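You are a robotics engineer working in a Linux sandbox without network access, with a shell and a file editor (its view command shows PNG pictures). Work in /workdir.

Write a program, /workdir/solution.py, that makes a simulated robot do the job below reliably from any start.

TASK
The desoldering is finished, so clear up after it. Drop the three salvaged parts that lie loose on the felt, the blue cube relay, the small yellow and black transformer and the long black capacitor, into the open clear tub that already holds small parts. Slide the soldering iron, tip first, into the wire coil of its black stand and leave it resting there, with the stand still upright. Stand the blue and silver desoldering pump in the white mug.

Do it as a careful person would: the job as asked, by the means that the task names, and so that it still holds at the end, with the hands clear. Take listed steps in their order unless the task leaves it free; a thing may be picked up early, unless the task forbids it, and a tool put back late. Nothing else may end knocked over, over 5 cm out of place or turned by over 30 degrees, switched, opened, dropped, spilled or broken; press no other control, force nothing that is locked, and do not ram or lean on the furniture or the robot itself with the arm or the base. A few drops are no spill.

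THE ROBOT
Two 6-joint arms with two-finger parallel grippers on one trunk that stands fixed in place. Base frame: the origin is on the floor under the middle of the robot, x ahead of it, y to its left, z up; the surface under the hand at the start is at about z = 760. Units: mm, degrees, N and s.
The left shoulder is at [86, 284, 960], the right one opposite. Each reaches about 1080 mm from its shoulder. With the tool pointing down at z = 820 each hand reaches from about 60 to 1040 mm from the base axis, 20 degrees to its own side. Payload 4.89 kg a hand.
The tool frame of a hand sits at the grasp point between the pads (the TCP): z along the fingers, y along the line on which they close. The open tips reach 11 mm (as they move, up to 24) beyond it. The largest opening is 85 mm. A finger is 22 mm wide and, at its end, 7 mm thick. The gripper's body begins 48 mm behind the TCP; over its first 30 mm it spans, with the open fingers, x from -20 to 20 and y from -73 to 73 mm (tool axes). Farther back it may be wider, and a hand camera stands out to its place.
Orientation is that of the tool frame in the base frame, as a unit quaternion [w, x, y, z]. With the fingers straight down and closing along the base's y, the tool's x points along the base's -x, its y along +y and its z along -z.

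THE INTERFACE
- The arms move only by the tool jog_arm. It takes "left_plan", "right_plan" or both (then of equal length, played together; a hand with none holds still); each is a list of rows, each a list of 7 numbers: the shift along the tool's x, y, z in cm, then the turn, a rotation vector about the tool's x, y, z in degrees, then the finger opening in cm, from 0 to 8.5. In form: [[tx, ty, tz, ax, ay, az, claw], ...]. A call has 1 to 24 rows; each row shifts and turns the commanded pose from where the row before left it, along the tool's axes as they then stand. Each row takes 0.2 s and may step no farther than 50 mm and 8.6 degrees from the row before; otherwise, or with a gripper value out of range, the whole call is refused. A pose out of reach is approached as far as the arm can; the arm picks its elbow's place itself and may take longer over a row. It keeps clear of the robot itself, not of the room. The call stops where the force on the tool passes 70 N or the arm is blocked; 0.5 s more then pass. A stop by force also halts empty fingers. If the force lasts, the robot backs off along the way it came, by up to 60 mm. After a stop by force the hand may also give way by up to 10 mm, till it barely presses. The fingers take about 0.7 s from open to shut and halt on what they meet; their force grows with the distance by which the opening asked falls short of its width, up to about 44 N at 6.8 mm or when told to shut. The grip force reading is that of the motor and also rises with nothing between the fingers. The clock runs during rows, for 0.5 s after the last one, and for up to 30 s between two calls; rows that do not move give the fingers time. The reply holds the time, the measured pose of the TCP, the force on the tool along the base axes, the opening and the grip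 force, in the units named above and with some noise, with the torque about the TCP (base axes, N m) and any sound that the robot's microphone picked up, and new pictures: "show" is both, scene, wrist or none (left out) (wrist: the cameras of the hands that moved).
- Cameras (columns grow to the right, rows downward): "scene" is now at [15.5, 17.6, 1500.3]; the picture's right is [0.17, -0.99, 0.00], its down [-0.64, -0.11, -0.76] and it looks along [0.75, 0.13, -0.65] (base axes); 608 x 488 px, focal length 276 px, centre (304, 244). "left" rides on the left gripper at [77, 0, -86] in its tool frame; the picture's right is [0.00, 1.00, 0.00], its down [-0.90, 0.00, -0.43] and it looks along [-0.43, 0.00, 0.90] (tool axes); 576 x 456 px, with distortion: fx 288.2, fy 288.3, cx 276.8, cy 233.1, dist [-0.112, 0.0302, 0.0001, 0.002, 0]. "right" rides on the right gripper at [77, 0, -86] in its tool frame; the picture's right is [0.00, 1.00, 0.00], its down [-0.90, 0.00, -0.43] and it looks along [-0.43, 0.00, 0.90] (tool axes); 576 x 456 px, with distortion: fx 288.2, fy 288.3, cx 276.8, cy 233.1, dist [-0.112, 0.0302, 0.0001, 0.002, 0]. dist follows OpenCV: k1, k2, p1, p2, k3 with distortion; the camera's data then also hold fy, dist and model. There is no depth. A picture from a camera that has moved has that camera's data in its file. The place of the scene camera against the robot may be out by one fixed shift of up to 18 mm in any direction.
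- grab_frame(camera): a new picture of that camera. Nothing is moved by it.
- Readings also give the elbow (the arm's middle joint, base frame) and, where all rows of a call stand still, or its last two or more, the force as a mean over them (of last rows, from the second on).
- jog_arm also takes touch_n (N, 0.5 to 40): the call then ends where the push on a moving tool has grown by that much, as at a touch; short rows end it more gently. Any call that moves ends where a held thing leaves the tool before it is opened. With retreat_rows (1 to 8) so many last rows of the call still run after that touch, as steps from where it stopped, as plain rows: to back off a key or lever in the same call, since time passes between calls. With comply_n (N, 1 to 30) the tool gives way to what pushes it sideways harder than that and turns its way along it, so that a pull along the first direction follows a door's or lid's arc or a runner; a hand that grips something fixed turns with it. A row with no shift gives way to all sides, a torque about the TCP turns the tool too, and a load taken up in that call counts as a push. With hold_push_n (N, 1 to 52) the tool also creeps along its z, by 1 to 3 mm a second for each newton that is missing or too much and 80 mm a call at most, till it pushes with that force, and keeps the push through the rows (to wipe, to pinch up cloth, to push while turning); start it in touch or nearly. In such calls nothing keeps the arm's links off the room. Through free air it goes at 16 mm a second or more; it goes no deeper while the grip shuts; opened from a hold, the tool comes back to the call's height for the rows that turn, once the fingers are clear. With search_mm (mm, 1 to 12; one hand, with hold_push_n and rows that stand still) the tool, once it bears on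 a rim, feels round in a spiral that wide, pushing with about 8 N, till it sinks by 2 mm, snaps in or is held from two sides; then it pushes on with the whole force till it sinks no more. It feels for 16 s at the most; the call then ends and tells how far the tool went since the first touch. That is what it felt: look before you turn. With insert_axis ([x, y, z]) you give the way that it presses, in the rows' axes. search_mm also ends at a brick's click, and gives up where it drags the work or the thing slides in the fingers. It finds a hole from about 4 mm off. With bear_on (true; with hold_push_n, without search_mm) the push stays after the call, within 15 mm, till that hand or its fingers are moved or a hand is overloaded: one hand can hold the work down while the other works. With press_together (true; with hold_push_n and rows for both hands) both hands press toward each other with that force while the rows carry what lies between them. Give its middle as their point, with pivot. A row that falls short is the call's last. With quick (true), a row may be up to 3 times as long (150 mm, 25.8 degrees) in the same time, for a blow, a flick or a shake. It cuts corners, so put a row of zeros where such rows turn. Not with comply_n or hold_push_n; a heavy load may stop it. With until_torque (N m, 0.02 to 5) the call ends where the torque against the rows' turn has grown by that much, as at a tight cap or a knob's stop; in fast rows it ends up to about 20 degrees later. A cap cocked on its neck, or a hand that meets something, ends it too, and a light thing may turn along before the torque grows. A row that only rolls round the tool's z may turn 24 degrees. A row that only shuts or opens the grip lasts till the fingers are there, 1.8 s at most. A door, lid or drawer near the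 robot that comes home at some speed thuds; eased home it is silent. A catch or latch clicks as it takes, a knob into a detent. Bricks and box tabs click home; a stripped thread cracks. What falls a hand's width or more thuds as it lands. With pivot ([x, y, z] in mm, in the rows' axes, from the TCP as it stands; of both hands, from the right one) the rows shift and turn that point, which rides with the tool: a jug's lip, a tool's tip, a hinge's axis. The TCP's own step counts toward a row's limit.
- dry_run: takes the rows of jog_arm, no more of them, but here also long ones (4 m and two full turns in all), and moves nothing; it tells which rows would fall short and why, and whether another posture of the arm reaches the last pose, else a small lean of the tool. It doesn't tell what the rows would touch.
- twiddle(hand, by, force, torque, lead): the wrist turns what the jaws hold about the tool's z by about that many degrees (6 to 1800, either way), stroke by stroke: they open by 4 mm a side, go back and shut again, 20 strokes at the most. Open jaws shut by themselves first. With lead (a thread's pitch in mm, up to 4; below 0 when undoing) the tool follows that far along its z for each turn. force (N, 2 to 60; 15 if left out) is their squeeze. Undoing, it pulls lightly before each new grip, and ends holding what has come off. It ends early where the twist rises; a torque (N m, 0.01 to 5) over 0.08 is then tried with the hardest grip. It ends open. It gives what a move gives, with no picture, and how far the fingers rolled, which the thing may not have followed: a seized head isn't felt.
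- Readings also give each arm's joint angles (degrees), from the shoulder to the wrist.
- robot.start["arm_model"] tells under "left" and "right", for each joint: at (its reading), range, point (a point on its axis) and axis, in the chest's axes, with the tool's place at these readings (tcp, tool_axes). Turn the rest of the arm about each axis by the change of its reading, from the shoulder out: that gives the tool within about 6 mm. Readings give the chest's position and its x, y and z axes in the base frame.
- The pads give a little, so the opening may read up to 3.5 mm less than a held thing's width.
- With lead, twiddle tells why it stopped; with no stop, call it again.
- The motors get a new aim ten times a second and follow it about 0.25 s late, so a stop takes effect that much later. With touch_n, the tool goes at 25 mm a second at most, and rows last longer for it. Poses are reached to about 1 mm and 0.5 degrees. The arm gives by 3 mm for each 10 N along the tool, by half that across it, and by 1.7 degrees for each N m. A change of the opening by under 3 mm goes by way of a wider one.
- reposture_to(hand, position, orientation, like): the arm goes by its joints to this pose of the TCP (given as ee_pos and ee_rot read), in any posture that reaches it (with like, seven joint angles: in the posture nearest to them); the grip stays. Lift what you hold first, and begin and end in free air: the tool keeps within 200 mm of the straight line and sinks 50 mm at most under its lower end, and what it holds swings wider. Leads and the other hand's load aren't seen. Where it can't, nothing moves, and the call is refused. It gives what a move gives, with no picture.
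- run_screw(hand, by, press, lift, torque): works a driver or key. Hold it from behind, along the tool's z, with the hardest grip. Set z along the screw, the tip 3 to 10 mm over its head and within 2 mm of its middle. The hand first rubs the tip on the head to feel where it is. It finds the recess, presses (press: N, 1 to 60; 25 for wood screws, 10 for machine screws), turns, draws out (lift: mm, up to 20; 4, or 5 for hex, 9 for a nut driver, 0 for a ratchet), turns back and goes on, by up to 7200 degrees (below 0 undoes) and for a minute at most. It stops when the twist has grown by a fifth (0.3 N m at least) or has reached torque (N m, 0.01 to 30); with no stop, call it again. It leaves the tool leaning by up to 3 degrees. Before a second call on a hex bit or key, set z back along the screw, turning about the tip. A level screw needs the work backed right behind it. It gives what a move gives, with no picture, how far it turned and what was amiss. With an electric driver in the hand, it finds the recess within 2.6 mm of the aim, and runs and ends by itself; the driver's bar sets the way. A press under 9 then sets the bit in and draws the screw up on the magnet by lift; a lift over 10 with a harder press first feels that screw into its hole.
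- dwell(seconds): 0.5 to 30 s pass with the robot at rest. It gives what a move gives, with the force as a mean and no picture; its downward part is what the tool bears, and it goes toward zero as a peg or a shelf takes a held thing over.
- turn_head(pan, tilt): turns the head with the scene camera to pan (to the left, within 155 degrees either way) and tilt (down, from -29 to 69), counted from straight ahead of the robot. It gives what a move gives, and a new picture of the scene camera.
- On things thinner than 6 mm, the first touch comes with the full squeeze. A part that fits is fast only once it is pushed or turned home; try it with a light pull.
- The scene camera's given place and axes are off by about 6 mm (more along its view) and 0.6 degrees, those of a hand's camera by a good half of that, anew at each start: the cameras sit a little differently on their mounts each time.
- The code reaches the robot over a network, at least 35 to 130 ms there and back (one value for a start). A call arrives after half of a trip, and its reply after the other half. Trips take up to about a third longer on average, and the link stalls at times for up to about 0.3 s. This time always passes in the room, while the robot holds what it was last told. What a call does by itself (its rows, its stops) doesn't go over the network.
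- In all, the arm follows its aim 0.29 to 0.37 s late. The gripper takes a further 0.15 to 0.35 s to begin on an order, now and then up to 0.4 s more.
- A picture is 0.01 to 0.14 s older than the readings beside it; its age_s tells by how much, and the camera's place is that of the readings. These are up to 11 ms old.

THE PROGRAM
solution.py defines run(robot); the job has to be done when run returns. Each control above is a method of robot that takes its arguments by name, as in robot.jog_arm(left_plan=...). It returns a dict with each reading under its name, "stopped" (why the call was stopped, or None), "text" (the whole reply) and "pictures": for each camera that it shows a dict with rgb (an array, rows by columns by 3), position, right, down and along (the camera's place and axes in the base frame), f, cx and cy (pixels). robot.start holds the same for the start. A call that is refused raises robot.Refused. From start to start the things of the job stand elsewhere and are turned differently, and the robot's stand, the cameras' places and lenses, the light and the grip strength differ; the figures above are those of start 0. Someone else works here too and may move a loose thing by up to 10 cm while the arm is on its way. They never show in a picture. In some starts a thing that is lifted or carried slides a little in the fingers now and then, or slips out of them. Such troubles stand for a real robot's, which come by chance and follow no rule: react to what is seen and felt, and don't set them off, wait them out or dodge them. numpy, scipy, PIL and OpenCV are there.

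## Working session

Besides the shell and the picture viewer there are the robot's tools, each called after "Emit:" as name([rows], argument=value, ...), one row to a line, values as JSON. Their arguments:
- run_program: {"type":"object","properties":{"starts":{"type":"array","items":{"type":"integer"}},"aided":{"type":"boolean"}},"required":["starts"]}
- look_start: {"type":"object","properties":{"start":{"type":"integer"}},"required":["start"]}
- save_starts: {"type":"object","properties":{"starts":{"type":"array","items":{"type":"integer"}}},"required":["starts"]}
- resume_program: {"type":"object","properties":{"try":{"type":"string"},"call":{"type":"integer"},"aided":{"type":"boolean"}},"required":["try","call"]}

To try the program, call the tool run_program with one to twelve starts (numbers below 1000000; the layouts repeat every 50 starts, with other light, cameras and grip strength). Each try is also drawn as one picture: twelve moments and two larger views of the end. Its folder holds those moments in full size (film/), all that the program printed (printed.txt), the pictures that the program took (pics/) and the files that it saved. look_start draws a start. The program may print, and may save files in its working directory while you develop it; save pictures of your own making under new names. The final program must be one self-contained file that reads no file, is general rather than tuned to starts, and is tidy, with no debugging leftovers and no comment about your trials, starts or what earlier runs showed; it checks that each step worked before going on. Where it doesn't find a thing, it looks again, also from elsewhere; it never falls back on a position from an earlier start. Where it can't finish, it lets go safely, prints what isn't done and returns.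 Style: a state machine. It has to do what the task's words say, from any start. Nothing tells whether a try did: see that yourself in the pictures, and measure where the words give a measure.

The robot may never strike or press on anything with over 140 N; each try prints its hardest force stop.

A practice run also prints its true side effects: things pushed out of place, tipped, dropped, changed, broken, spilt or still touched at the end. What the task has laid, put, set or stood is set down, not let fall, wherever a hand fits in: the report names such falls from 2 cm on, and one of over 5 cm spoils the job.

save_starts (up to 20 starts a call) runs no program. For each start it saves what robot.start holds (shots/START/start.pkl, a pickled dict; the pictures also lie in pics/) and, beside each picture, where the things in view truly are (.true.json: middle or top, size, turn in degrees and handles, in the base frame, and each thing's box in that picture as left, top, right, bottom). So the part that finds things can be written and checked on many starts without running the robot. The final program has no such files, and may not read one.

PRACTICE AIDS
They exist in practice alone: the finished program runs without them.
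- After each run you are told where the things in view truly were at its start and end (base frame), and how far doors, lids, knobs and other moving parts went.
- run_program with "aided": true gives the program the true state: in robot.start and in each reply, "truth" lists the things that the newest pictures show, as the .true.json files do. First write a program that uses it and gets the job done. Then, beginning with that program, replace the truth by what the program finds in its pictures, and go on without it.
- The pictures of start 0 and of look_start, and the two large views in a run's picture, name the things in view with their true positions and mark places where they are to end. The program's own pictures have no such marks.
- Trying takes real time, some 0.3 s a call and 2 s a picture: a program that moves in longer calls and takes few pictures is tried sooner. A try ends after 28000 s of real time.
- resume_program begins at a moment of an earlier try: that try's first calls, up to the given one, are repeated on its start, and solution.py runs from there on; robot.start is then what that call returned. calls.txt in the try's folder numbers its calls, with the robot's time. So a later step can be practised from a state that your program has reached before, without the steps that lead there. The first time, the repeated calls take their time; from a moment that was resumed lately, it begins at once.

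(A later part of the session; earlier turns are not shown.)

```bash
cd /workdir; cat src/e_robot.py src/f_bench.py
```

```text
# ---------------------------------------------------------------- moving and looking

PARK = {hand: shift(380, 400 * SIDE[hand], HIGH) @ downward(180) for hand in HANDS}
TRUNK = np.vstack([beads((0, 0, 1300), (0, 0, 1560), 130, 4)]
                  + [beads((30, y, 700), (30, y, 1180), 165, 7) for y in (-70, 70)])
SWING = np.array([1, 1, 1, 2, 2, 3])  # Degrees of each joint that move the hand about equally far.


class Body:
    """The robot, with moves that are checked against the room."""
    MARGIN, SNAG = 12.0, 6.0
    ALOFT = 135.0  # Above all loose things, wherever they may have been put.
    SWAY = 0.2  # How far a load may swivel in the fingers, for each mm from the grip.

    def __init__(self, robot):
        self.robot, self.state = robot, robot.start
        self.arms = {hand: Arm(hand) for hand in HANDS}
        self.claw = {hand: 85.0 for hand in HANDS}
        self.load = {hand: NOTHING for hand in HANDS}
        self.cord_ends = {hand: NOTHING for hand in HANDS}
        self.reserved = {hand: [] for hand in HANDS}
        self.mounts = {hand: inverse(self.tool(hand)) @ given_place(robot.start['pictures'][hand]) for hand in HANDS}
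        self.came = {hand: [] for hand in HANDS}
        self.room = Room()

    def tool(self, hand):
        w, x, y, z = self.state[hand + '_ee_rot']
        return pose(self.state[hand + '_ee_pos'], Rotation.from_quat([x, y, z, w]).as_matrix())

    def joints(self, hand):
        return np.delete(np.array(self.state[hand + '_joint angles'], float), 2)

    def width(self, hand):
        return self.state[hand + '_width']

    def hindered(self, hand):
        return np.linalg.norm(self.state[hand + '_contact_force']) > self.SNAG

    def view(self, hand, picture):
        return View(picture, hand, self.tool(hand), self.width(hand), self.mounts[hand])

    def look(self, hand):
        return self.view(hand, self.robot.grab_frame(camera=hand)['pictures'][hand])

    def balls(self, hand, q, extra):
        """The balls of the links and those given in the tool frame, for rows of joint angles."""
        T, links = self.arms[hand].forward(q)
        centres = extra[:, :3] @ T[:, :3, :3].transpose(0, 2, 1) + T[:, None, :3, 3]
        return links, np.dstack([centres, np.broadcast_to(extra[:, 3], centres.shape[:2])])

    def taken_by(self, hand, parked):
        """Balls, with room to spare, for an arm where it is or parks, and where it is about to go."""
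        arm = self.arms[hand]
        q = np.array([arm.joints(PARK[hand]) if parked else self.joints(hand), *map(arm.joints, self.reserved[hand])])
        opening = max(self.width(hand), 45.0)
        links, front = self.balls(hand, q, np.vstack([hand_balls(opening), finger_balls(opening)]))
        cords = [hanging(moved(T, self.cord_ends[hand])) for T in (self.tool(hand), *self.reserved[hand][:2])]
        return np.vstack([*links, *front, moved(self.tool(hand), self.load[hand]), *cords]) + (0, 0, 0, 18)

    def clearance(self, hand, q, opening=None, load=None, ignore=None, pads=True, parked=False):
        """For rows of joint angles, the free space around each ball of the arm, the hand and its load."""
        opening = self.width(hand) if opening is None else opening
        extra = [hand_balls(opening), self.load[hand] if load is None else load]
        links, front = self.balls(hand, q, np.vstack(extra + [finger_balls(opening)] * pads))
        rest = self.taken_by(OTHER[hand], parked)
        space = [self.room.clearance(links, rest) - 8, links[:, 10:, 2] - links[:, 10:, 3] - TABLE - 30,
                 self.room.clearance(front, np.vstack([rest, TRUNK]), ignore), front[..., 2] - front[..., 3] - TABLE]
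        camera = front[:, len(extra[0]) - 2:, None]
        space.append((np.linalg.norm(camera[..., :3] - links[:, None, 10:25, :3], axis=-1)
                      - camera[..., 3] - links[:, None, 10:25, 3]).min(-1))
        space += [links[:, -4:-3, 0] - 200, nearness(links[:, 20:], TRUNK)]
        return np.concatenate(space, 1)

    def judge(self, hand, poses, **how):
        """The clearance at each of these tool poses; far below zero where one is out of reach."""
        arm = self.arms[hand]
        q = arm.joints(np.asarray(poses))
        result = np.full(len(q), -999.0)
        reached = np.flatnonzero(arm.slack(q) > 0)
        for some in np.array_split(reached, len(reached) // 80 + 1):
            if len(some):
                result[some] = self.clearance(hand, q[some], **how).min(1)
        return result

    def rank(self, hand, costs, poses, least, count=1, **how):
        """The best (cost, index) of these rows of tool poses; tight room, tight joints and a long way cost more."""
        costs, poses, arm = np.asarray(costs, float), np.asarray(poses), self.arms[hand]
        q = arm.joints(poses)
        slack = arm.slack(q).min(1)
        way = np.abs((q[:, 0] - self.joints(hand)) / SWING).max(1)
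        costs = costs + np.maximum(14 - slack, 0) + way / 10
        order, best = [k for k in np.argsort(costs) if slack[k] > 2], []
        for first in range(0, len(order), 60):
            some = order[first:first + 60]
            if len(best) == count and best[-1][0] <= costs[some[0]]:
                break
            room = self.judge(hand, poses[some].reshape(-1, 4, 4), **how).reshape(len(some), -1).min(1)
            extra = np.interp(room - least, (0, 6, 15), (170, 18, 0))
            best += [(costs[k] + e, k) for k, e, r in zip(some, extra, room) if r >= least]
            best = sorted(best)[:count]
        return best

    def route(self, hand, goal, start=None, detours=500, load=None, **how):
        """A way to a tool pose, as straight legs of joint angles, or None. It is narrow only where its ends are."""
        arm, here = self.arms[hand], self.tool(hand) if start is None else start
        ends = np.array([arm.joints(here), arm.joints(goal)])
        if np.isnan(ends).any():
            return None
        load = self.load[hand] if load is None else load
        how['load'] = load + np.outer(np.linalg.norm(load[:, :3], axis=1), (0, 0, 0, self.SWAY))
        first, last = self.clearance(hand, ends, **how) - 1.0
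        balls = np.vstack([hand_balls(85), finger_balls(self.width(hand)), how['load']])
        aloft = [max(TABLE + self.ALOFT - lowest(moved(T, balls)), 0) for T in (here, goal)]
        rises = box((0, 40, 100, 180), (0, 40, 100, 180))
        rises = rises[np.argsort(rises.sum(1), kind='stable')]
        vias = [[arm.joints(shift(z=h) @ T) for h, T in zip(rise, (here, goal)) if h]
                for rise in (*rises + aloft, *rises)] + [self.came[hand][:0:-1], self.came[hand][::-1]]
        random = np.random.default_rng(int(self.state['time_s']))
        for spread in np.linspace(8, 45, detours):
            middles = [ends[0] + t * (ends[1] - ends[0]) for t in ((0.5,), (0.2, 0.8))[random.integers(2)]]
            jump = random.normal(0, spread, 6) * (0.6, 0.6, 0.6, 1, 1, 0.5) - (0, spread / 2, 0, 0, 0, 0)
            vias.append([np.clip(m + jump, arm.LOW, arm.HIGH) for m in middles])
        for widening, via in itertools.product((1.5, 0.0), vias):
            stops = np.array([ends[0], *via, ends[1]])
            if np.isnan(stops).any():
                continue
            legs = [np.linspace(a, b, int(np.abs((b - a) / SWING).max()) + 2) for a, b in zip(stops, stops[1:])]
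            q = np.vstack(legs)
            gone = widening * np.arange(len(q))[:, None]
            needed = np.minimum(self.MARGIN, np.minimum(first + gone, last + gone[::-1]))
            if all((self.clearance(hand, q[::k], **how) >= needed[::k]).all() for k in (8, 1)):
                return legs
        return None

    def jog(self, hand, poses, **options):
        """One call, with a row from each of these poses to the next. Returns why it stopped, or None."""
        rows = []
        for A, B in zip(poses, poses[1:]):
            D = inverse(A) @ B
            spin = Rotation.from_matrix(D[:3, :3]).as_rotvec(degrees=True)
            rows.append([float(v) for v in (*D[:3, 3] / 10, *spin, self.claw[hand] / 10)])
        self.state = self.robot.jog_arm(**{hand + '_plan': rows}, **options)
        return self.state['stopped']

    def follow(self, hand, poses, step, **options):
        """Jog through these poses, `step` mm a row at most. Returns why it stopped, or None."""
        stops = [poses[0]]
        for T, following in zip(poses[1:], list(poses[2:]) + [None]):
            distance, angle = (np.inf, 0) if following is None else gap(stops[-1], following)
            if distance > step or angle > min(8.0, step / 4):
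                stops += list(between(stops[-1], T, step * 1.001, 8.01)[1:])
        for rows in np.array_split(np.arange(len(stops) - 1), (len(stops) - 2) // 24 + 1):
            stopped = self.jog(hand, stops[rows[0]:rows[-1] + 2], **options)
            distance, angle = gap(self.tool(hand), stops[rows[-1] + 1])
            if stopped or self.hindered(hand) or distance > 8 or angle > 3:
                return stopped or f'the {hand} hand was held back'
        return None

    def slide(self, hand, goal, step=15.0, **options):
        """Go straight to a pose. Returns why the move stopped, or None."""
        return self.follow(hand, [self.tool(hand), goal], step, **options)

    def settle(self, hand, goal, step=15.0):
        """Take out what is left between the tool and a pose close by."""
        distance, angle = gap(self.tool(hand), goal)
        if distance > 0.8 or angle > 0.4:
            self.slide(hand, goal, step)

    def travel(self, hand, goal, step=36.0):
        """Go to a pose by a free way, slowly where that is narrow, and by a new way if the arm falls short."""
        for _ in range(3):
            legs = self.route(hand, goal)
            if legs is None:
                raise Trouble(f'no free way for the {hand} hand')
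            self.came[hand] = [q[0] for q in legs]
            for q in legs:
                narrow = self.clearance(hand, q).min() < 22
                stopped = self.follow(hand, self.arms[hand].forward(q)[0], min(step, 20.0) if narrow else step)
                if stopped:
                    break
            if self.hindered(hand):
                self.retrace(hand, np.vstack(legs))
                break
            if not stopped or self.state['stopped']:
                break
        if stopped:
            raise Trouble(stopped)

    def retrace(self, hand, q):
        """Something pushes or pulls at the hand: go back along the rows of joint angles that led here."""
        reached = np.argmin(np.abs((q - self.joints(hand)) / SWING).max(1))
        self.follow(hand, [self.tool(hand), *self.arms[hand].forward(q[reached::-1])[0]], 20.0)

    def visit(self, hand, poses, step=36.0, **how):
        """Travel to the first of these poses to which there is a free way. False if there is none."""
        for T in poses:
            if self.route(hand, T, **how):
                self.travel(hand, T, step)
                return True
        return False

    def soar(self, hand, T, height):
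        """Go over a pose, as near to this height as the arm's reach and the room allow."""
        offsets = box((0, -60, -120), [0], TABLE + height - T[2, 3] - np.arange(0, 150, 30))
        poses = np.array([shift(*offset) @ T for offset in offsets])
        best = self.rank(hand, -offsets @ (0.25, 0, 0.5), poses[:, None], 12, 4)
        self.visit(hand, [poses[k] for _, k in best], 24, detours=0)

    def set_claw(self, hand, opening):
        self.claw[hand] = float(np.clip(opening, 0, 85))
        self.state = self.robot.jog_arm(**{hand + '_plan': [[0] * 6 + [self.claw[hand] / 10]] * 2})

    def park(self, hand):
        if gap(self.tool(hand), PARK[hand])[0] > 10:
            self.travel(hand, PARK[hand])

    def gaze(self, hand, point, sights, distance):
        """Aim a camera at a point, as near to one of these lines of sight as the room allows. False if it can't."""
        offset = np.array([20.0, 0.0, distance])
        eye = self.mounts[hand][:3, 3]
        if not len(self.load[hand]) and self.claw[hand] < 85 and self.judge(hand, [self.tool(hand)], opening=85.0) > 5:
            self.set_claw(hand, 85)
        turns = np.array([downward(*angles) for angles in itertools.product(
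            range(0, 360, 30), range(-45, 46, 15), range(-45, 46, 15))])
        off = np.degrees(np.arccos(np.clip(turns[:, :3, :3] @ unit(offset - eye) @ unit(sights).T, -1, 1))).min(1)
        poses = np.array([shift(*point) @ R @ shift(*-offset) for R in turns[off < 40]])
        ray = beads(eye, offset - 70 * unit(offset - eye), -15, 12)
        best = self.rank(hand, off[off < 40], poses[:, None], 12, 4, load=np.vstack([self.load[hand], ray]))
        return self.visit(hand, [poses[k] for _, k in best])

class Bench:
    """Where the things were last known to be, and the looking that finds them."""

    def __init__(self, body):
        self.body, self.places, self.first_places, self.sure, self.lost = body, {}, {}, set(), set()
        self.views, self.stand_views, self.recent, self.sweeps = [], [], collections.deque(maxlen=8), 0

    def note(self, model, T, views=()):
        """The thing is at T; these views showed it to have come there."""
        if model is STAND and views:
            self.stand_views = STAND.showing(views, T)
        self.places[model] = T
        self.first_places.setdefault(model, T)
        self.sure.add(model)
        self.body.room.put(model, T)

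    def take(self, model):
        """The thing has left its place in a hand."""
        self.sure.discard(model)
        self.lost.discard(model)
        self.body.room.take(model)

    def lose(self, model):
        """The thing may have fallen or been moved."""
        self.sure.discard(model)
        if model in PARTS and model in self.first_places:
            self.lost.add(model)

    def look(self, hand):
        self.recent.append(self.body.look(hand))
        return self.recent[-1]

    def survey(self):
        """Calibrate the cameras, map the bench and find the things: from above all that may stand there, then close."""
        body = self.body
        views = [body.look(hand) for hand in HANDS]
        for hand in HANDS:
            body.park(hand)
            views.append(body.look(hand))
        for hand, side in SIDE.items():
            for T in (shift(790, side * 190, HIGH) @ downward(side * -45, 18),
                      shift(480, side * 250, HIGH) @ downward(180, 8)):
                body.travel(hand, T)
                views.append(body.look(hand))
            body.park(hand)
        body.room.carve(views)
        for hand, side in SIDE.items():
            for x, y, yaw, pitch in ((600, 60, -90, -10), (700, -20, 90, 15)):
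                poses = np.array([shift(x - back, side * (y - over), 960 + up) @ downward(side * yaw, pitch)
                                  for up, over, back in box((0, 40, 80, 150), (0, 60, 120), (0, 80))])
                if body.visit(hand, poses[body.judge(hand, poses) > 25][:3]):
                    views.append(body.look(hand))
            body.park(hand)
        body.mounts = calibrate(views, body.mounts)
        body.room.carve(views)
        self.views = views
        for model in THINGS:
            self.search(model, views, BENCH)

    def sweep(self):
        """Close views all over the bench, each time from another side."""
        body, views = self.body, []
        self.sweeps += 1
        for hand in HANDS:
            body.park(OTHER[hand])
            for x, y in ((520, 100), (520, 320), (800, 320), (800, 100)):
                if body.gaze(hand, (x, SIDE[hand] * y, TABLE), [heading(140 * self.sweeps) - 3 * UP], 260):
                    views.append(body.look(hand))
        return views

    def vacant(self, model, T):
        """Whether a part or a vessel at T would be neither in a vessel nor a piece of a larger thing."""
        point = apply(T, model.middle)[:2]
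        if model in PARTS or model in (TUB, MUG):
            others = (TUB, MUG, STAND, IRON, PUMP) if model in PARTS else (TUB, MUG)
            for other in self.sure.intersection(others) - {model}:
                balls = moved(self.places[other], other.footing)
                if (np.linalg.norm(balls[:, :2] - point, axis=1) < balls[:, 3] + getattr(model, 'radius', 3)).any():
                    return False
        return True

    def likenesses(self, model):
        return [model, FALLEN[model]] if model in self.lost else [model]

    def was_vacant(self, model, T):
        """Whether nothing but this part lay at T when the bench was surveyed."""
        covered = FALLEN[model].quality(model.showing(self.views, T), T, alone=False)
        return self.vacant(model, T) and (covered < 0.3 or gap(T, self.first_places[model])[0] < 20)

    def search(self, model, views, area, strictness=1.0):
        """Find a thing in an area (x0, x1, y0, y1). Returns whether the views show it there."""
        self.sure.discard(model)
        for likeness, allowed in zip(self.likenesses(model), (self.vacant, self.was_vacant)):
            quality, T = likeness.find(views, area, lambda T: allowed(model, T)) if views else (0.0, None)
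            if quality >= likeness.least * (strictness if likeness is model else 1):
                self.note(model, T, views)
                return True
        return False

    def nearby(self, model, view, place):
        """Where a view shows a thing that has hardly moved from a place, or None."""
        for likeness in self.likenesses(model):
            quality, T = likeness.track([view], place)
            if quality >= likeness.least and gap(T, place)[0] < 6:
                return T
        return None

    def update(self, model, views):
        """Take a thing's place from new views, which may show it moved. Returns whether they show it."""
        place = self.places[model]
        quality, T = model.track(views, place)
        if quality < 1.5 * model.least:
            return self.search(model, views, around(apply(place, model.middle), 130))
        if model is STAND and gap(T, place)[0] < 7:  # It has not moved, so the earlier views add their sides.
            T, views = STAND.fit(self.stand_views + STAND.showing(views, T), T), []
        self.note(model, T, views)
        return True

    def review(self, views):
        """Follow the things that stand on the bench, where these views clearly show one of them shifted."""
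        for model in self.sure & {TUB, MUG, STAND}:
            place = self.places[model]
            if views and model.track(views, place)[0] < 1.5 * model.least:
                quality, T = model.find(views, around(place[:3, 3], 120), lambda T: self.vacant(model, T))
                if quality >= 1.5 * model.least and gap(T, place)[0] > 12 and gap(T, place)[1] < 60:
                    self.note(model, T, views)

    def glances(self, model, hands):
        """Ever more views of a thing's last place, from above and from the sides."""
        body, views = self.body, []
        point = np.r_[apply(self.places[model], model.middle)[:2], TABLE + 30]
        for hand in hands:
            if not len(body.load[OTHER[hand]]):
                body.park(OTHER[hand])
            for sight in (-UP, heading(50) - 1.5 * UP, heading(-50) - 1.5 * UP):
                if body.gaze(hand, point, [sight], 310 if model is STAND else 240):
                    views.append(self.look(hand))
                    yield views

    def locate(self, model, hands):
        """Make sure of a thing: about its last place, then with free hands all over the bench."""
        if model not in self.sure and model in self.places:
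            area = around(apply(self.places[model], model.middle), 200)
            any(self.search(model, views, area) for views in self.glances(model, hands))
        if model not in self.sure and not any(len(load) for load in self.body.load.values()):
            self.search(model, self.sweep(), BENCH)
        if model not in self.sure:
            raise Trouble(f'the {model.name} was not found')

    def share(self, colour, spots, without=None):
        """How much of a colour the nearest views show on the felt under these spots, with one thing left out."""
        spots = np.dstack([spots[..., :2], np.full(spots.shape[:2], TABLE + 3)])
        covered, known = 0, 1e-9
        for view in (*self.views, *self.recent):
            view = view.without(self.places[without], without.solids) if without else view
            weight = view.sample(view.seen, spots) * (200 / np.linalg.norm(view.eye - spots[0, 0])) ** 4
            covered, known = covered + weight * view.sample(view.grade(colour), spots), known + weight
        return covered / known

    def clutter(self, model, grips, width, opening):
        """For each grip on a thing, the share of the felt under the fingers that something else covers."""
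        ys = np.linspace(width / 2 + 5, opening / 2 + 9, 6)
        tips = box(np.linspace(-13, 13, 7), np.r_[ys, -ys], [finger_reach(opening)])
        covered = ramp(self.share('any', np.array([apply(G, tips) for G in grips])), 0.3, 0.7).mean(1)
        fingers = np.array([moved(G, finger_balls(opening)) for G in grips])
        return np.maximum(covered, ramp(nearness(fingers, self.body.room.known(model)).min(1), 4, 0) / 2)

    def on_cord(self, model):
        """Whether something black runs up to a long thing from both sides."""
        sides = np.array([box(np.arange(10, model.length), side * np.arange(17, 23), [0]) for side in (1, -1)])
        return ((self.share('black', apply(self.places[model], sides), model) > 0.8).sum(1) > 5).all()

    def aside(self, model):
        """A pose on bare felt for a long thing, close to where it was."""
        offsets = np.vstack([ring(radius, count=16) for radius in (45, 60, 80, 110)])
        poses = [shift(*offset) @ self.places[model] for offset in offsets]
        area = box(np.arange(-15, model.length + 15, 3), np.arange(-30, 31, 3), [0])
        covered = ramp(self.share('any', np.array([apply(T, area) for T in poses]), model), 0.3, 0.7).mean(1)
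        to_iron = np.linalg.norm([(T - self.places[IRON])[:3, 3] for T in poses], axis=1)
        return poses[np.argmin(8000 * covered + np.linalg.norm(offsets, axis=1) - 0.5 * to_iron)]
```

```bash
cd /workdir; cat src/d_things.py
```

```text
# ---------------------------------------------------------------- finding things

def climb(score, steps, rounds=5):
    """The offsets from zero that maximise a score, by ever finer trial steps along each axis."""
    x = np.zeros(len(steps))
    best = score(x)
    for fineness in 0.5 ** np.arange(rounds):
        for _ in range(10):
            start = x
            for move in np.diag(steps) * fineness:
                for trial in (x + move, x - move):
                    if (value := score(trial)) > best:
                        x, best = trial, value
                        break
            if x is start:
                break
            if (value := score(2 * x - start)) > best:
                x, best = 2 * x - start, value
    return x


def from_above(views, names, grid):
    """One map of the bench for each of these grades, and where it is known."""
    total, weight = 0, 1e-9
    for view in views:
        image = np.dstack([view.grade(name) for name in names])
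        pixels = view.project(grid).astype(np.float32)
        sharpness = (300.0 / np.linalg.norm(grid - np.float32(view.eye), axis=-1)) ** 2
        share = cv2.remap(view.seen, pixels, None, cv2.INTER_LINEAR) * sharpness
        total = total + np.atleast_3d(cv2.remap(image, pixels, None, cv2.INTER_LINEAR)) * share[..., None]
        weight = weight + share
    return total / weight[..., None], weight > 0.01


def around(point, reach):
    return point[0] - reach, point[0] + reach, point[1] - reach, point[1] + reach


def rod(*profile):
    """Pieces of a round thing along x, from rows (from, to, radius there, radius here, colour)."""
    return [(np.vstack([ring(r0, a, 16), ring(r1, b, 16)])[:, [2, 0, 1]], colour) for a, b, r0, r1, colour in profile]


class Shape:
    """What is known of a thing's looks, and of the room it takes."""
    cord_ends = NOTHING

    def showing(self, views, T, count=3):
        """The views that show a thing at T best."""
        def worth(view):
            points = apply(T, self.corners)
            share = view.sample(view.seen, points[None]).mean()
            return share ** 3 / np.linalg.norm(points.mean(0) - view.eye) if share > self.enough else 0
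        return sorted((v for v in views if worth(v)), key=worth, reverse=True)[:count]


class Solid(Shape):
    """A thing's shape as convex pieces of known colour, to be laid over the pictures."""
    enough = 0.35

    def __init__(self, name, pieces, balls, rest, level, anchor, symmetry=360, plan=None, least=0.3, ground='felt'):
        self.name, self.pieces, self.least, self.ground = name, pieces, least, ground
        self.balls = self.footing = np.array(balls, float)
        self.rest, self.level, self.anchor, self.symmetry = rest, level, anchor, symmetry
        self.solids = [points for points, _ in pieces]
        self.corners = np.vstack(self.solids)
        self.middle = (self.corners.min(0) + self.corners.max(0)) / 2
        self.length = np.ptp(self.corners, axis=0).max()
        self.probes = self.footprint(pieces[:plan])

    def footprint(self, pieces):
        """For each colour, points that have it when the thing lies on the felt and is seen from above."""
        labels = np.zeros((600, 600), np.uint8)
        names = [self.ground] + sorted({colour for _, colour in pieces})
        for points, colour in pieces:
            cv2.fillConvexPoly(labels, cv2.convexHull((points[:, :2] + 300).round().astype(np.int32)),
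                               names.index(colour))
        away = ndimage.distance_transform_edt(labels == 0)
        areas = [(away > 5) & (away < 9)] + [labels == k for k in range(1, len(names))]
        spots = [np.argwhere(area)[:, ::-1] - 300.0 for area in areas]
        spots[0] = spots[0][np.argsort(np.arctan2(*spots[0].T))]
        return {name: s[np.linspace(0, len(s) - 1, 48).astype(int)] for name, s in zip(names, spots)}

    def loneliness(self, sectors):
        """How free the thing lies, from the felt's share around it; small things must lie free all round."""
        return sectors.mean(-1) * (0.25 + 0.75 * sectors.min(-1) if self.length < 50 else 1)

    def candidates(self, views, area):
        """The likeliest poses on the felt inside an area (x0, x1, y0, y1), best first."""
        step, names = 2.0, list(self.probes)
        pad = self.length + 12
        grid = floor_grid(area[0] - pad, area[1] + pad, area[2] - pad, area[3] + pad, TABLE + self.level, step)
        maps, known = from_above(views, names, grid)
        maps[~known] = 0.45
        colour, point = self.anchor
        stride, edge = (1 if self.length < 50 else 2), int(pad / step)
        seeds = np.zeros(known.shape, bool)
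        seeds[edge:-edge:stride, edge:-edge:stride] = True
        seeds = np.argwhere(seeds & known & (maps[..., names.index(colour)] > 0.3))
        found = []
        for yaw in np.arange(0, self.symmetry, min(15.0, 900 / self.length)):
            spin, score = turn(z=yaw)[:2, :2], 1.0
            for k, name in enumerate(names):
                offsets = np.round((self.probes[name] - point) @ spin.T / step).astype(int)
                grades = maps[seeds[:, :1] + offsets[:, 0], seeds[:, 1:] + offsets[:, 1], k]
                score = score * (0.05 + (grades.mean(1) if k else self.loneliness(grades.reshape(-1, 16, 3).mean(2))))
            found += [(score[i], yaw, *grid[tuple(seeds[i])][:2]) for i in np.argsort(-score)[:150]]
        chosen = []
        for score, yaw, x, y in sorted(found, reverse=True):
            T = shift(x, y, TABLE + self.rest) @ turn(z=yaw) @ shift(-point[0], -point[1])
            if len(chosen) == 4 or score < 0.4 * max(found)[0]:
                break
            if all(self.apart(T, other) for other in chosen):
                chosen.append(T)
        return chosen

    def apart(self, A, B):
        distance = np.linalg.norm(apply(A, self.middle) - apply(B, self.middle))
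        return distance > max(20, self.length / 3) or (self.symmetry == 360 and gap(A, B)[1] > 45)

    def overlay(self, view, T):
        """A function that paints the pieces at a pose near T, and the colour grades under that canvas."""
        pixels = view.project(apply(T, self.corners))
        size = np.array(view.seen.shape[::-1])
        low = np.clip(pixels.min(0) - 30, 0, size - 2).astype(int)
        high = np.clip(pixels.max(0) + 30, low + 2, size).astype(int)
        zoom = int(np.clip(np.sqrt(150000 / np.prod(high - low)), 1, 4))

        def cut(image):
            return cv2.resize(image[low[1]:high[1], low[0]:high[0]], None, fx=zoom, fy=zoom)

        names = sorted({colour for _, colour in self.pieces})
        splits = np.cumsum([len(p) for p in self.solids])[:-1]
        centres = np.array([p.mean(0) for p in self.solids])
        seen = cut(view.seen)

        def paint(T):
            canvas = np.zeros(seen.shape, np.uint8)
            corners = ((view.project(apply(T, self.corners)) - low + 0.5) * zoom - 0.5) * 16
            corners = np.split(corners.round().astype(np.int32), splits)
            for k in np.argsort(-np.linalg.norm(apply(T, centres) - view.eye, axis=1)):
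                cv2.fillConvexPoly(canvas, cv2.convexHull(corners[k]), 1 + names.index(self.pieces[k][1]), shift=4)
            return canvas

        return paint, seen, [cut(view.grade(n)) for n in [self.ground] + names], zoom

    def fit(self, views, T, place=None, steps=None, stiffness=0.0):
        """The pose near T that covers the thing best; `place` turns offsets into poses."""
        if place is None:
            def place(x):
                return shift(x[0], x[1]) @ T @ shift(*self.middle) @ turn(z=x[2]) @ shift(*-self.middle)
            steps = (2, 2, 300 / self.length)
        layers = []
        for view in views:
            paint, seen, grades, zoom = self.overlay(view, T)
            layers.append((paint, [(2 * grade - 1) * seen / zoom ** 2 for grade in grades[1:]]))

        def score(x):
            total, U = -np.sum(stiffness * x * x), place(x)
            for paint, gains in layers:
                canvas = paint(U)
                for k, gain in enumerate(gains):
                    mask = cv2.compare(canvas, k + 1, cv2.CMP_EQ)
                    total += cv2.mean(gain, mask)[0] * cv2.countNonZero(mask)
            return total

        return place(climb(score, steps))

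    def quality(self, views, T, alone=True):
        """From 0 to 1: how well the worst of the colours agrees, and whether felt lies around."""
        hits, areas, around = 0, 0, []
        for view in views:
            paint, seen, grades, zoom = self.overlay(view, T)
            canvas = paint(T)
            masks = [canvas == k for k in range(1, len(grades))]
            hits = hits + np.array([(grade * seen)[mask].sum() for grade, mask in zip(grades[1:], masks)]) / zoom ** 2
            areas = areas + np.array([seen[mask].sum() for mask in masks]) / zoom ** 2
            away = cv2.distanceTransform((canvas == 0).astype(np.uint8), cv2.DIST_L2, 3) / zoom
            halo = (away > 2) & (away < 6)
            if halo.any():
                spots = np.argwhere(halo)
                sector = (np.arctan2(*(spots - spots.mean(0)).T) * 8 / np.pi % 16).astype(int) % 16
                felt, known = (np.bincount(sector, w[halo], 16) for w in (grades[0] * seen, seen))
                around.append(self.loneliness((felt + 1) / (known + 1)))
        return float(np.min(hits / (areas + 5)) * (np.mean(around or 0) if alone else 1))

    def find(self, views, area, allowed=lambda T: True):
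        """The best (quality, pose) in the area."""
        results = [(0.0, None)]
        for T in filter(allowed, self.candidates(views, area)):
            best = self.showing(views, T)
            if best:
                T = self.fit(best, T)
                results.append((self.quality(best, T), T))
        return max(results, key=lambda r: r[0])

    def track(self, views, T):
        """The best (quality, pose) close to T."""
        views = self.showing(views, T)
        if not views:
            return 0.0, None
        T = self.fit(views, T)
        return self.quality(views, T, alone=self.length > 50), T


class Tool(Solid):
    """A long round thing, which is also to be found while it is off the felt."""

    def __init__(self, name, profile, balls, rest, level, anchor):
        super().__init__(name, rod(*profile), balls, rest, level, anchor)
        self.outline = np.array([(s, np.interp(s, (a, b), (r0, r1))) for a, b, r0, r1, _ in profile
                                 for s in np.arange(a + 1, b - 1, 2.5) if r0 > 3]).T
        self.bands = np.array([(a[1], a[3], b[2]) for a, b in zip(profile, profile[1:]) if a[4] != b[4]])

    def fit_free(self, views, T):
        """The pose near T whose colours agree best, shifted and turned in any way."""
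        def place(x):
            return T @ shift(*self.middle) @ shift(*x[:3]) @ turn(0, *x[3:]) @ shift(*-self.middle)
        return self.fit(views, T, place, (2, 1, 1, 1.5, 1), stiffness=1.0)

    def sharpness(self, view, poses, reach):
        """For each pose, how much the picture changes within `reach` of the outline and the colour bands."""
        shade = np.log(cv2.GaussianBlur(view.rgb.astype(np.float32), (0, 0), 0.7) + 20)
        origin, axis = poses[:, None, :3, 3], poses[:, None, :3, 0]
        side = unit(np.cross(axis, origin - view.eye))
        facing = np.cross(axis, side)

        def change(*rows):
            points = [origin + s[:, None] * axis + (r * np.sin(a))[:, None] * side + (r * np.cos(a))[:, None] * facing
                      for s, r, a in rows]
            step = np.linalg.norm(view.sample(shade, points[0]) - view.sample(shade, points[1]), axis=-1)
            return np.tanh(2 * step) * view.sample(view.seen, points[0])

        s, r = self.outline
        edges = [change((s, r - reach, a), (s, r + reach, a)) for a in (np.pi / 2, -np.pi / 2)]
        s, before, after = np.repeat(self.bands, 9, axis=0).T
        a = np.tile(np.linspace(-0.9, 0.9, 9), len(self.bands))
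        return np.sqrt(edges[0] * edges[1]).sum(1) + change((s - 2, before, a), (s + 2, after, a)).sum(1)

    def in_fingers(self, views, tool, hold, offsets):
        """The hold that agrees best with the edges. Between flat pads the thing can only slide and swivel."""
        pads = shift(z=15)
        swivel = np.degrees(np.arctan2(-hold[2, 0], hold[0, 0]))
        hold = shift(hold[0, 3], 0, hold[2, 3]) @ turn(y=swivel) @ turn(x=0 if hold[1, 1] > 0 else 180)
        x = np.zeros(4)
        for ys, counts, fineness in ((offsets, (6, 6, 14), 1.0), ([0], (3, 3, 3), 0.3)):
            xs, zs, angles = (np.arange(-n, n + 1) * step * fineness for n, step in zip(counts, (2, 2, 1.2)))
            trials = x + box(xs, ys, zs, angles)
            holds = np.tile(pads, (len(trials), 1, 1))
            holds[:, :3, :3] = Rotation.from_rotvec(trials[:, 3:] * (0, 1, 0), degrees=True).as_matrix()
            holds[:, :3, 3] += trials[:, :3]
            holds = holds @ inverse(pads) @ hold
            score = sum(self.sharpness(view, tool @ holds, 0.6 + 0.7 * fineness) for view in views)
            best = np.argmax(score - 0.7 * np.linalg.norm(trials[:, [0, 2, 3]], axis=1))
            x = trials[best]
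        return holds[best]


class Vessel(Shape):
    """An open round vessel, known by its light rim and by the colour inside it."""
    enough = 0.55

    def __init__(self, name, radius, height, lip, inside, least, balls):
        self.name, self.radius, self.height = name, radius, height
        self.lip, self.inside, self.least = lip, inside, least
        self.balls, self.middle = np.array(balls, float), np.array([0, 0, height / 2])
        self.corners, self.footing = ring(radius, height), np.array([[0, 0, 0, radius - 2]])
        self.solids = [np.vstack([ring(radius + lip), ring(radius + lip, height)])]

    def find(self, views, area, allowed=lambda T: True):
        """The best (quality, pose) in the area."""
        step = 1.0 if area[1] - area[0] < 300 else 2.0
        edge = int(self.radius / step) + 8
        pad = edge * step
        grid = floor_grid(area[0] - pad, area[1] + pad, area[2] - pad, area[3] + pad, TABLE + self.height, step)
        angles = np.linspace(0, 2 * np.pi, 48, endpoint=False)
        total, count = 0, 0
        for view in views:
            pixels = view.project(grid).astype(np.float32)
            light, seen, inside = (cv2.remap(image, pixels, None, cv2.INTER_LINEAR) for image in
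                                   (LIGHT_RANGE * view.grade('light'), view.seen, view.grade(self.inside)))
            for angle in angles:
                def at(image, radius):
                    r, c = (edge + int(round(radius * f(angle) / step)) for f in (np.cos, np.sin))
                    return image[r:len(image) - 2 * edge + r, c:image.shape[1] - 2 * edge + c]
                sides = np.maximum(at(light, self.radius - self.lip) + 0.05 * (self.inside == 'felt'),
                                   at(light, self.radius + self.lip) + 0.1) - 0.1
                visible = at(seen, self.radius + self.lip) * at(seen, self.radius - self.lip)
                ridge = ramp(at(light, self.radius) - sides, 0.05, 0.4)
                total = total + visible * ridge * (0.3 + 0.7 * at(inside, self.radius - self.lip - 2))
                count = count + visible
        score = cv2.GaussianBlur(total / (count + 12), (0, 0), 0.7)
        r, c = np.unravel_index(np.argmax(score), score.shape)
        T = shift(*grid[r + edge, c + edge, :2], TABLE)
        return (float(score[r, c]), T) if allowed(T) and self.showing(views, T) else (0.0, None)

    def track(self, views, T):
        """The best (quality, pose) close to T."""
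        return self.find(views, around(T[:3, 3], 12))


def wall(radii, heights, size, count):
    """Balls that stand for the wall of a round vessel."""
    return np.vstack([np.column_stack([ring(r, z, count), np.full(count, size)]) for r, z in zip(radii, heights)])


RELAY = Solid('relay', [(box((-7.8, 7.8), (-7.6, 7.6), (0, 15)), 'blue')], [(0, 0, 7, 10)],
              rest=0, level=11, anchor=('blue', (0, 0)), symmetry=90, least=0.38, ground='dull')
TRANSFORMER = Solid('transformer', [(box((-8, 8), (-3.5, 3.5), (1, 14)), 'amber'),
                                    (box((-6, 6), (3.5, 6.5), (3, 12)), 'yellow'),
                                    (box((-6, 6), (-6.5, -3.5), (3, 12)), 'yellow')], [(0, 0, 7, 10)],
                    rest=0, level=10, anchor=('amber', (0, 0)), symmetry=180)
CAPACITOR = Solid('capacitor', rod((-16.5, 16.5, 6.3, 6.3, 'ink')), beads((-11, 0, 0), (11, 0, 0), 7, 3),
                  rest=6.3, level=7, anchor=('ink', (0, 0)), symmetry=180, least=0.52)
IRON = Tool('iron', [(0, 12, 0.7, 2, 'grey'), (12, 59, 3.8, 3.7, 'grey'), (59, 68, 7, 7, 'grey'),
                     (68, 86, 9, 10, 'black'), (86, 90, 11.3, 11.3, 'white'), (90, 104, 11, 9.2, 'black'),
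                     (104, 142.5, 9.2, 9.5, 'black'), (142.5, 185, 9.6, 9.6, 'white'),
                     (185, 206.5, 9.6, 7.7, 'white'), (206.5, 244, 6.3, 4, 'black')],
            np.vstack([beads((4, 0, 0), (56, 0, 0), 5, 6), beads((72, 0, 0), (236, 0, 0), 11, 12)]),
            rest=11.3, level=13, anchor=('white', (172, 0)))
IRON.cord_ends = np.array([[284.0, 0, 0, 3]])
PUMP = Tool('pump', [(0, 10, 1.7, 2.7, 'grey'), (10, 87, 9.8, 10, 'grey'), (87, 132, 10.5, 10.5, 'blue'),
                     (132, 156, 10.5, 10.5, 'any'), (156, 207, 10.5, 10.5, 'blue')],
            np.vstack([[(4, 0, 0, 4)], beads((20, 0, 0), (198, 0, 0), 11, 14)]),
            rest=10.5, level=12, anchor=('blue', (118, 0)))
# The coil's frame in the stand's: the origin in the mouth, x out of it along the coil.
COIL = shift(-12.5, 54.4, 107.5) @ turn(z=90) @ turn(y=-52)
STAND = Solid('stand', [(box((0, 67.5), (-39, 39), (0, 14)), 'coal'),
                        (np.vstack([box((-67.5, 4), (-39, 39), [0]), box([2], (-38.3, 38.3), [35]),
                                    box([-66.5], (-38.3, 38.3), [18])]), 'coal')]
              + [(apply(COIL, p), colour) for p, colour in rod((-16, 0, 15.5, 17.5, 'black'))],
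              [(x, y, 8, 26) for x in (-46, 0, 46) for y in (-18, 18)]
              + list(moved(COIL, beads((-75, 0, 0), (-8, 0, 0), np.linspace(10, 19, 5), 5))),
              rest=0, level=18, anchor=('coal', (0, 0)), plan=2, least=0.45)
TUB = Vessel('tub', 50.3, 56, 4.0, 'felt', 0.12,
             np.vstack([wall((50, 48, 46), (52, 36, 20), 4, 36), [(0, 0, -26, 40)]]))
MUG = Vessel('mug', 37.0, 95, 4.5, 'grey', 0.2,
             np.vstack([wall((36,) * 4, (90, 68, 46, 24), 6, 20), wall((62, 62), (66, 40), 16, 16)]))
PARTS = (RELAY, TRANSFORMER, CAPACITOR)
# A part that has fallen may lie on any side, so that only its size tells.
FALLEN = {part: Solid(part.name, [(part.corners, 'any')], part.balls, part.rest, part.level, ('any', (0, 0)),
                      part.symmetry, least=0.5) for part in PARTS}
THINGS = (STAND, TUB, MUG, IRON, PUMP, *PARTS)
BENCH = (380, 1020, -480, 520)
```

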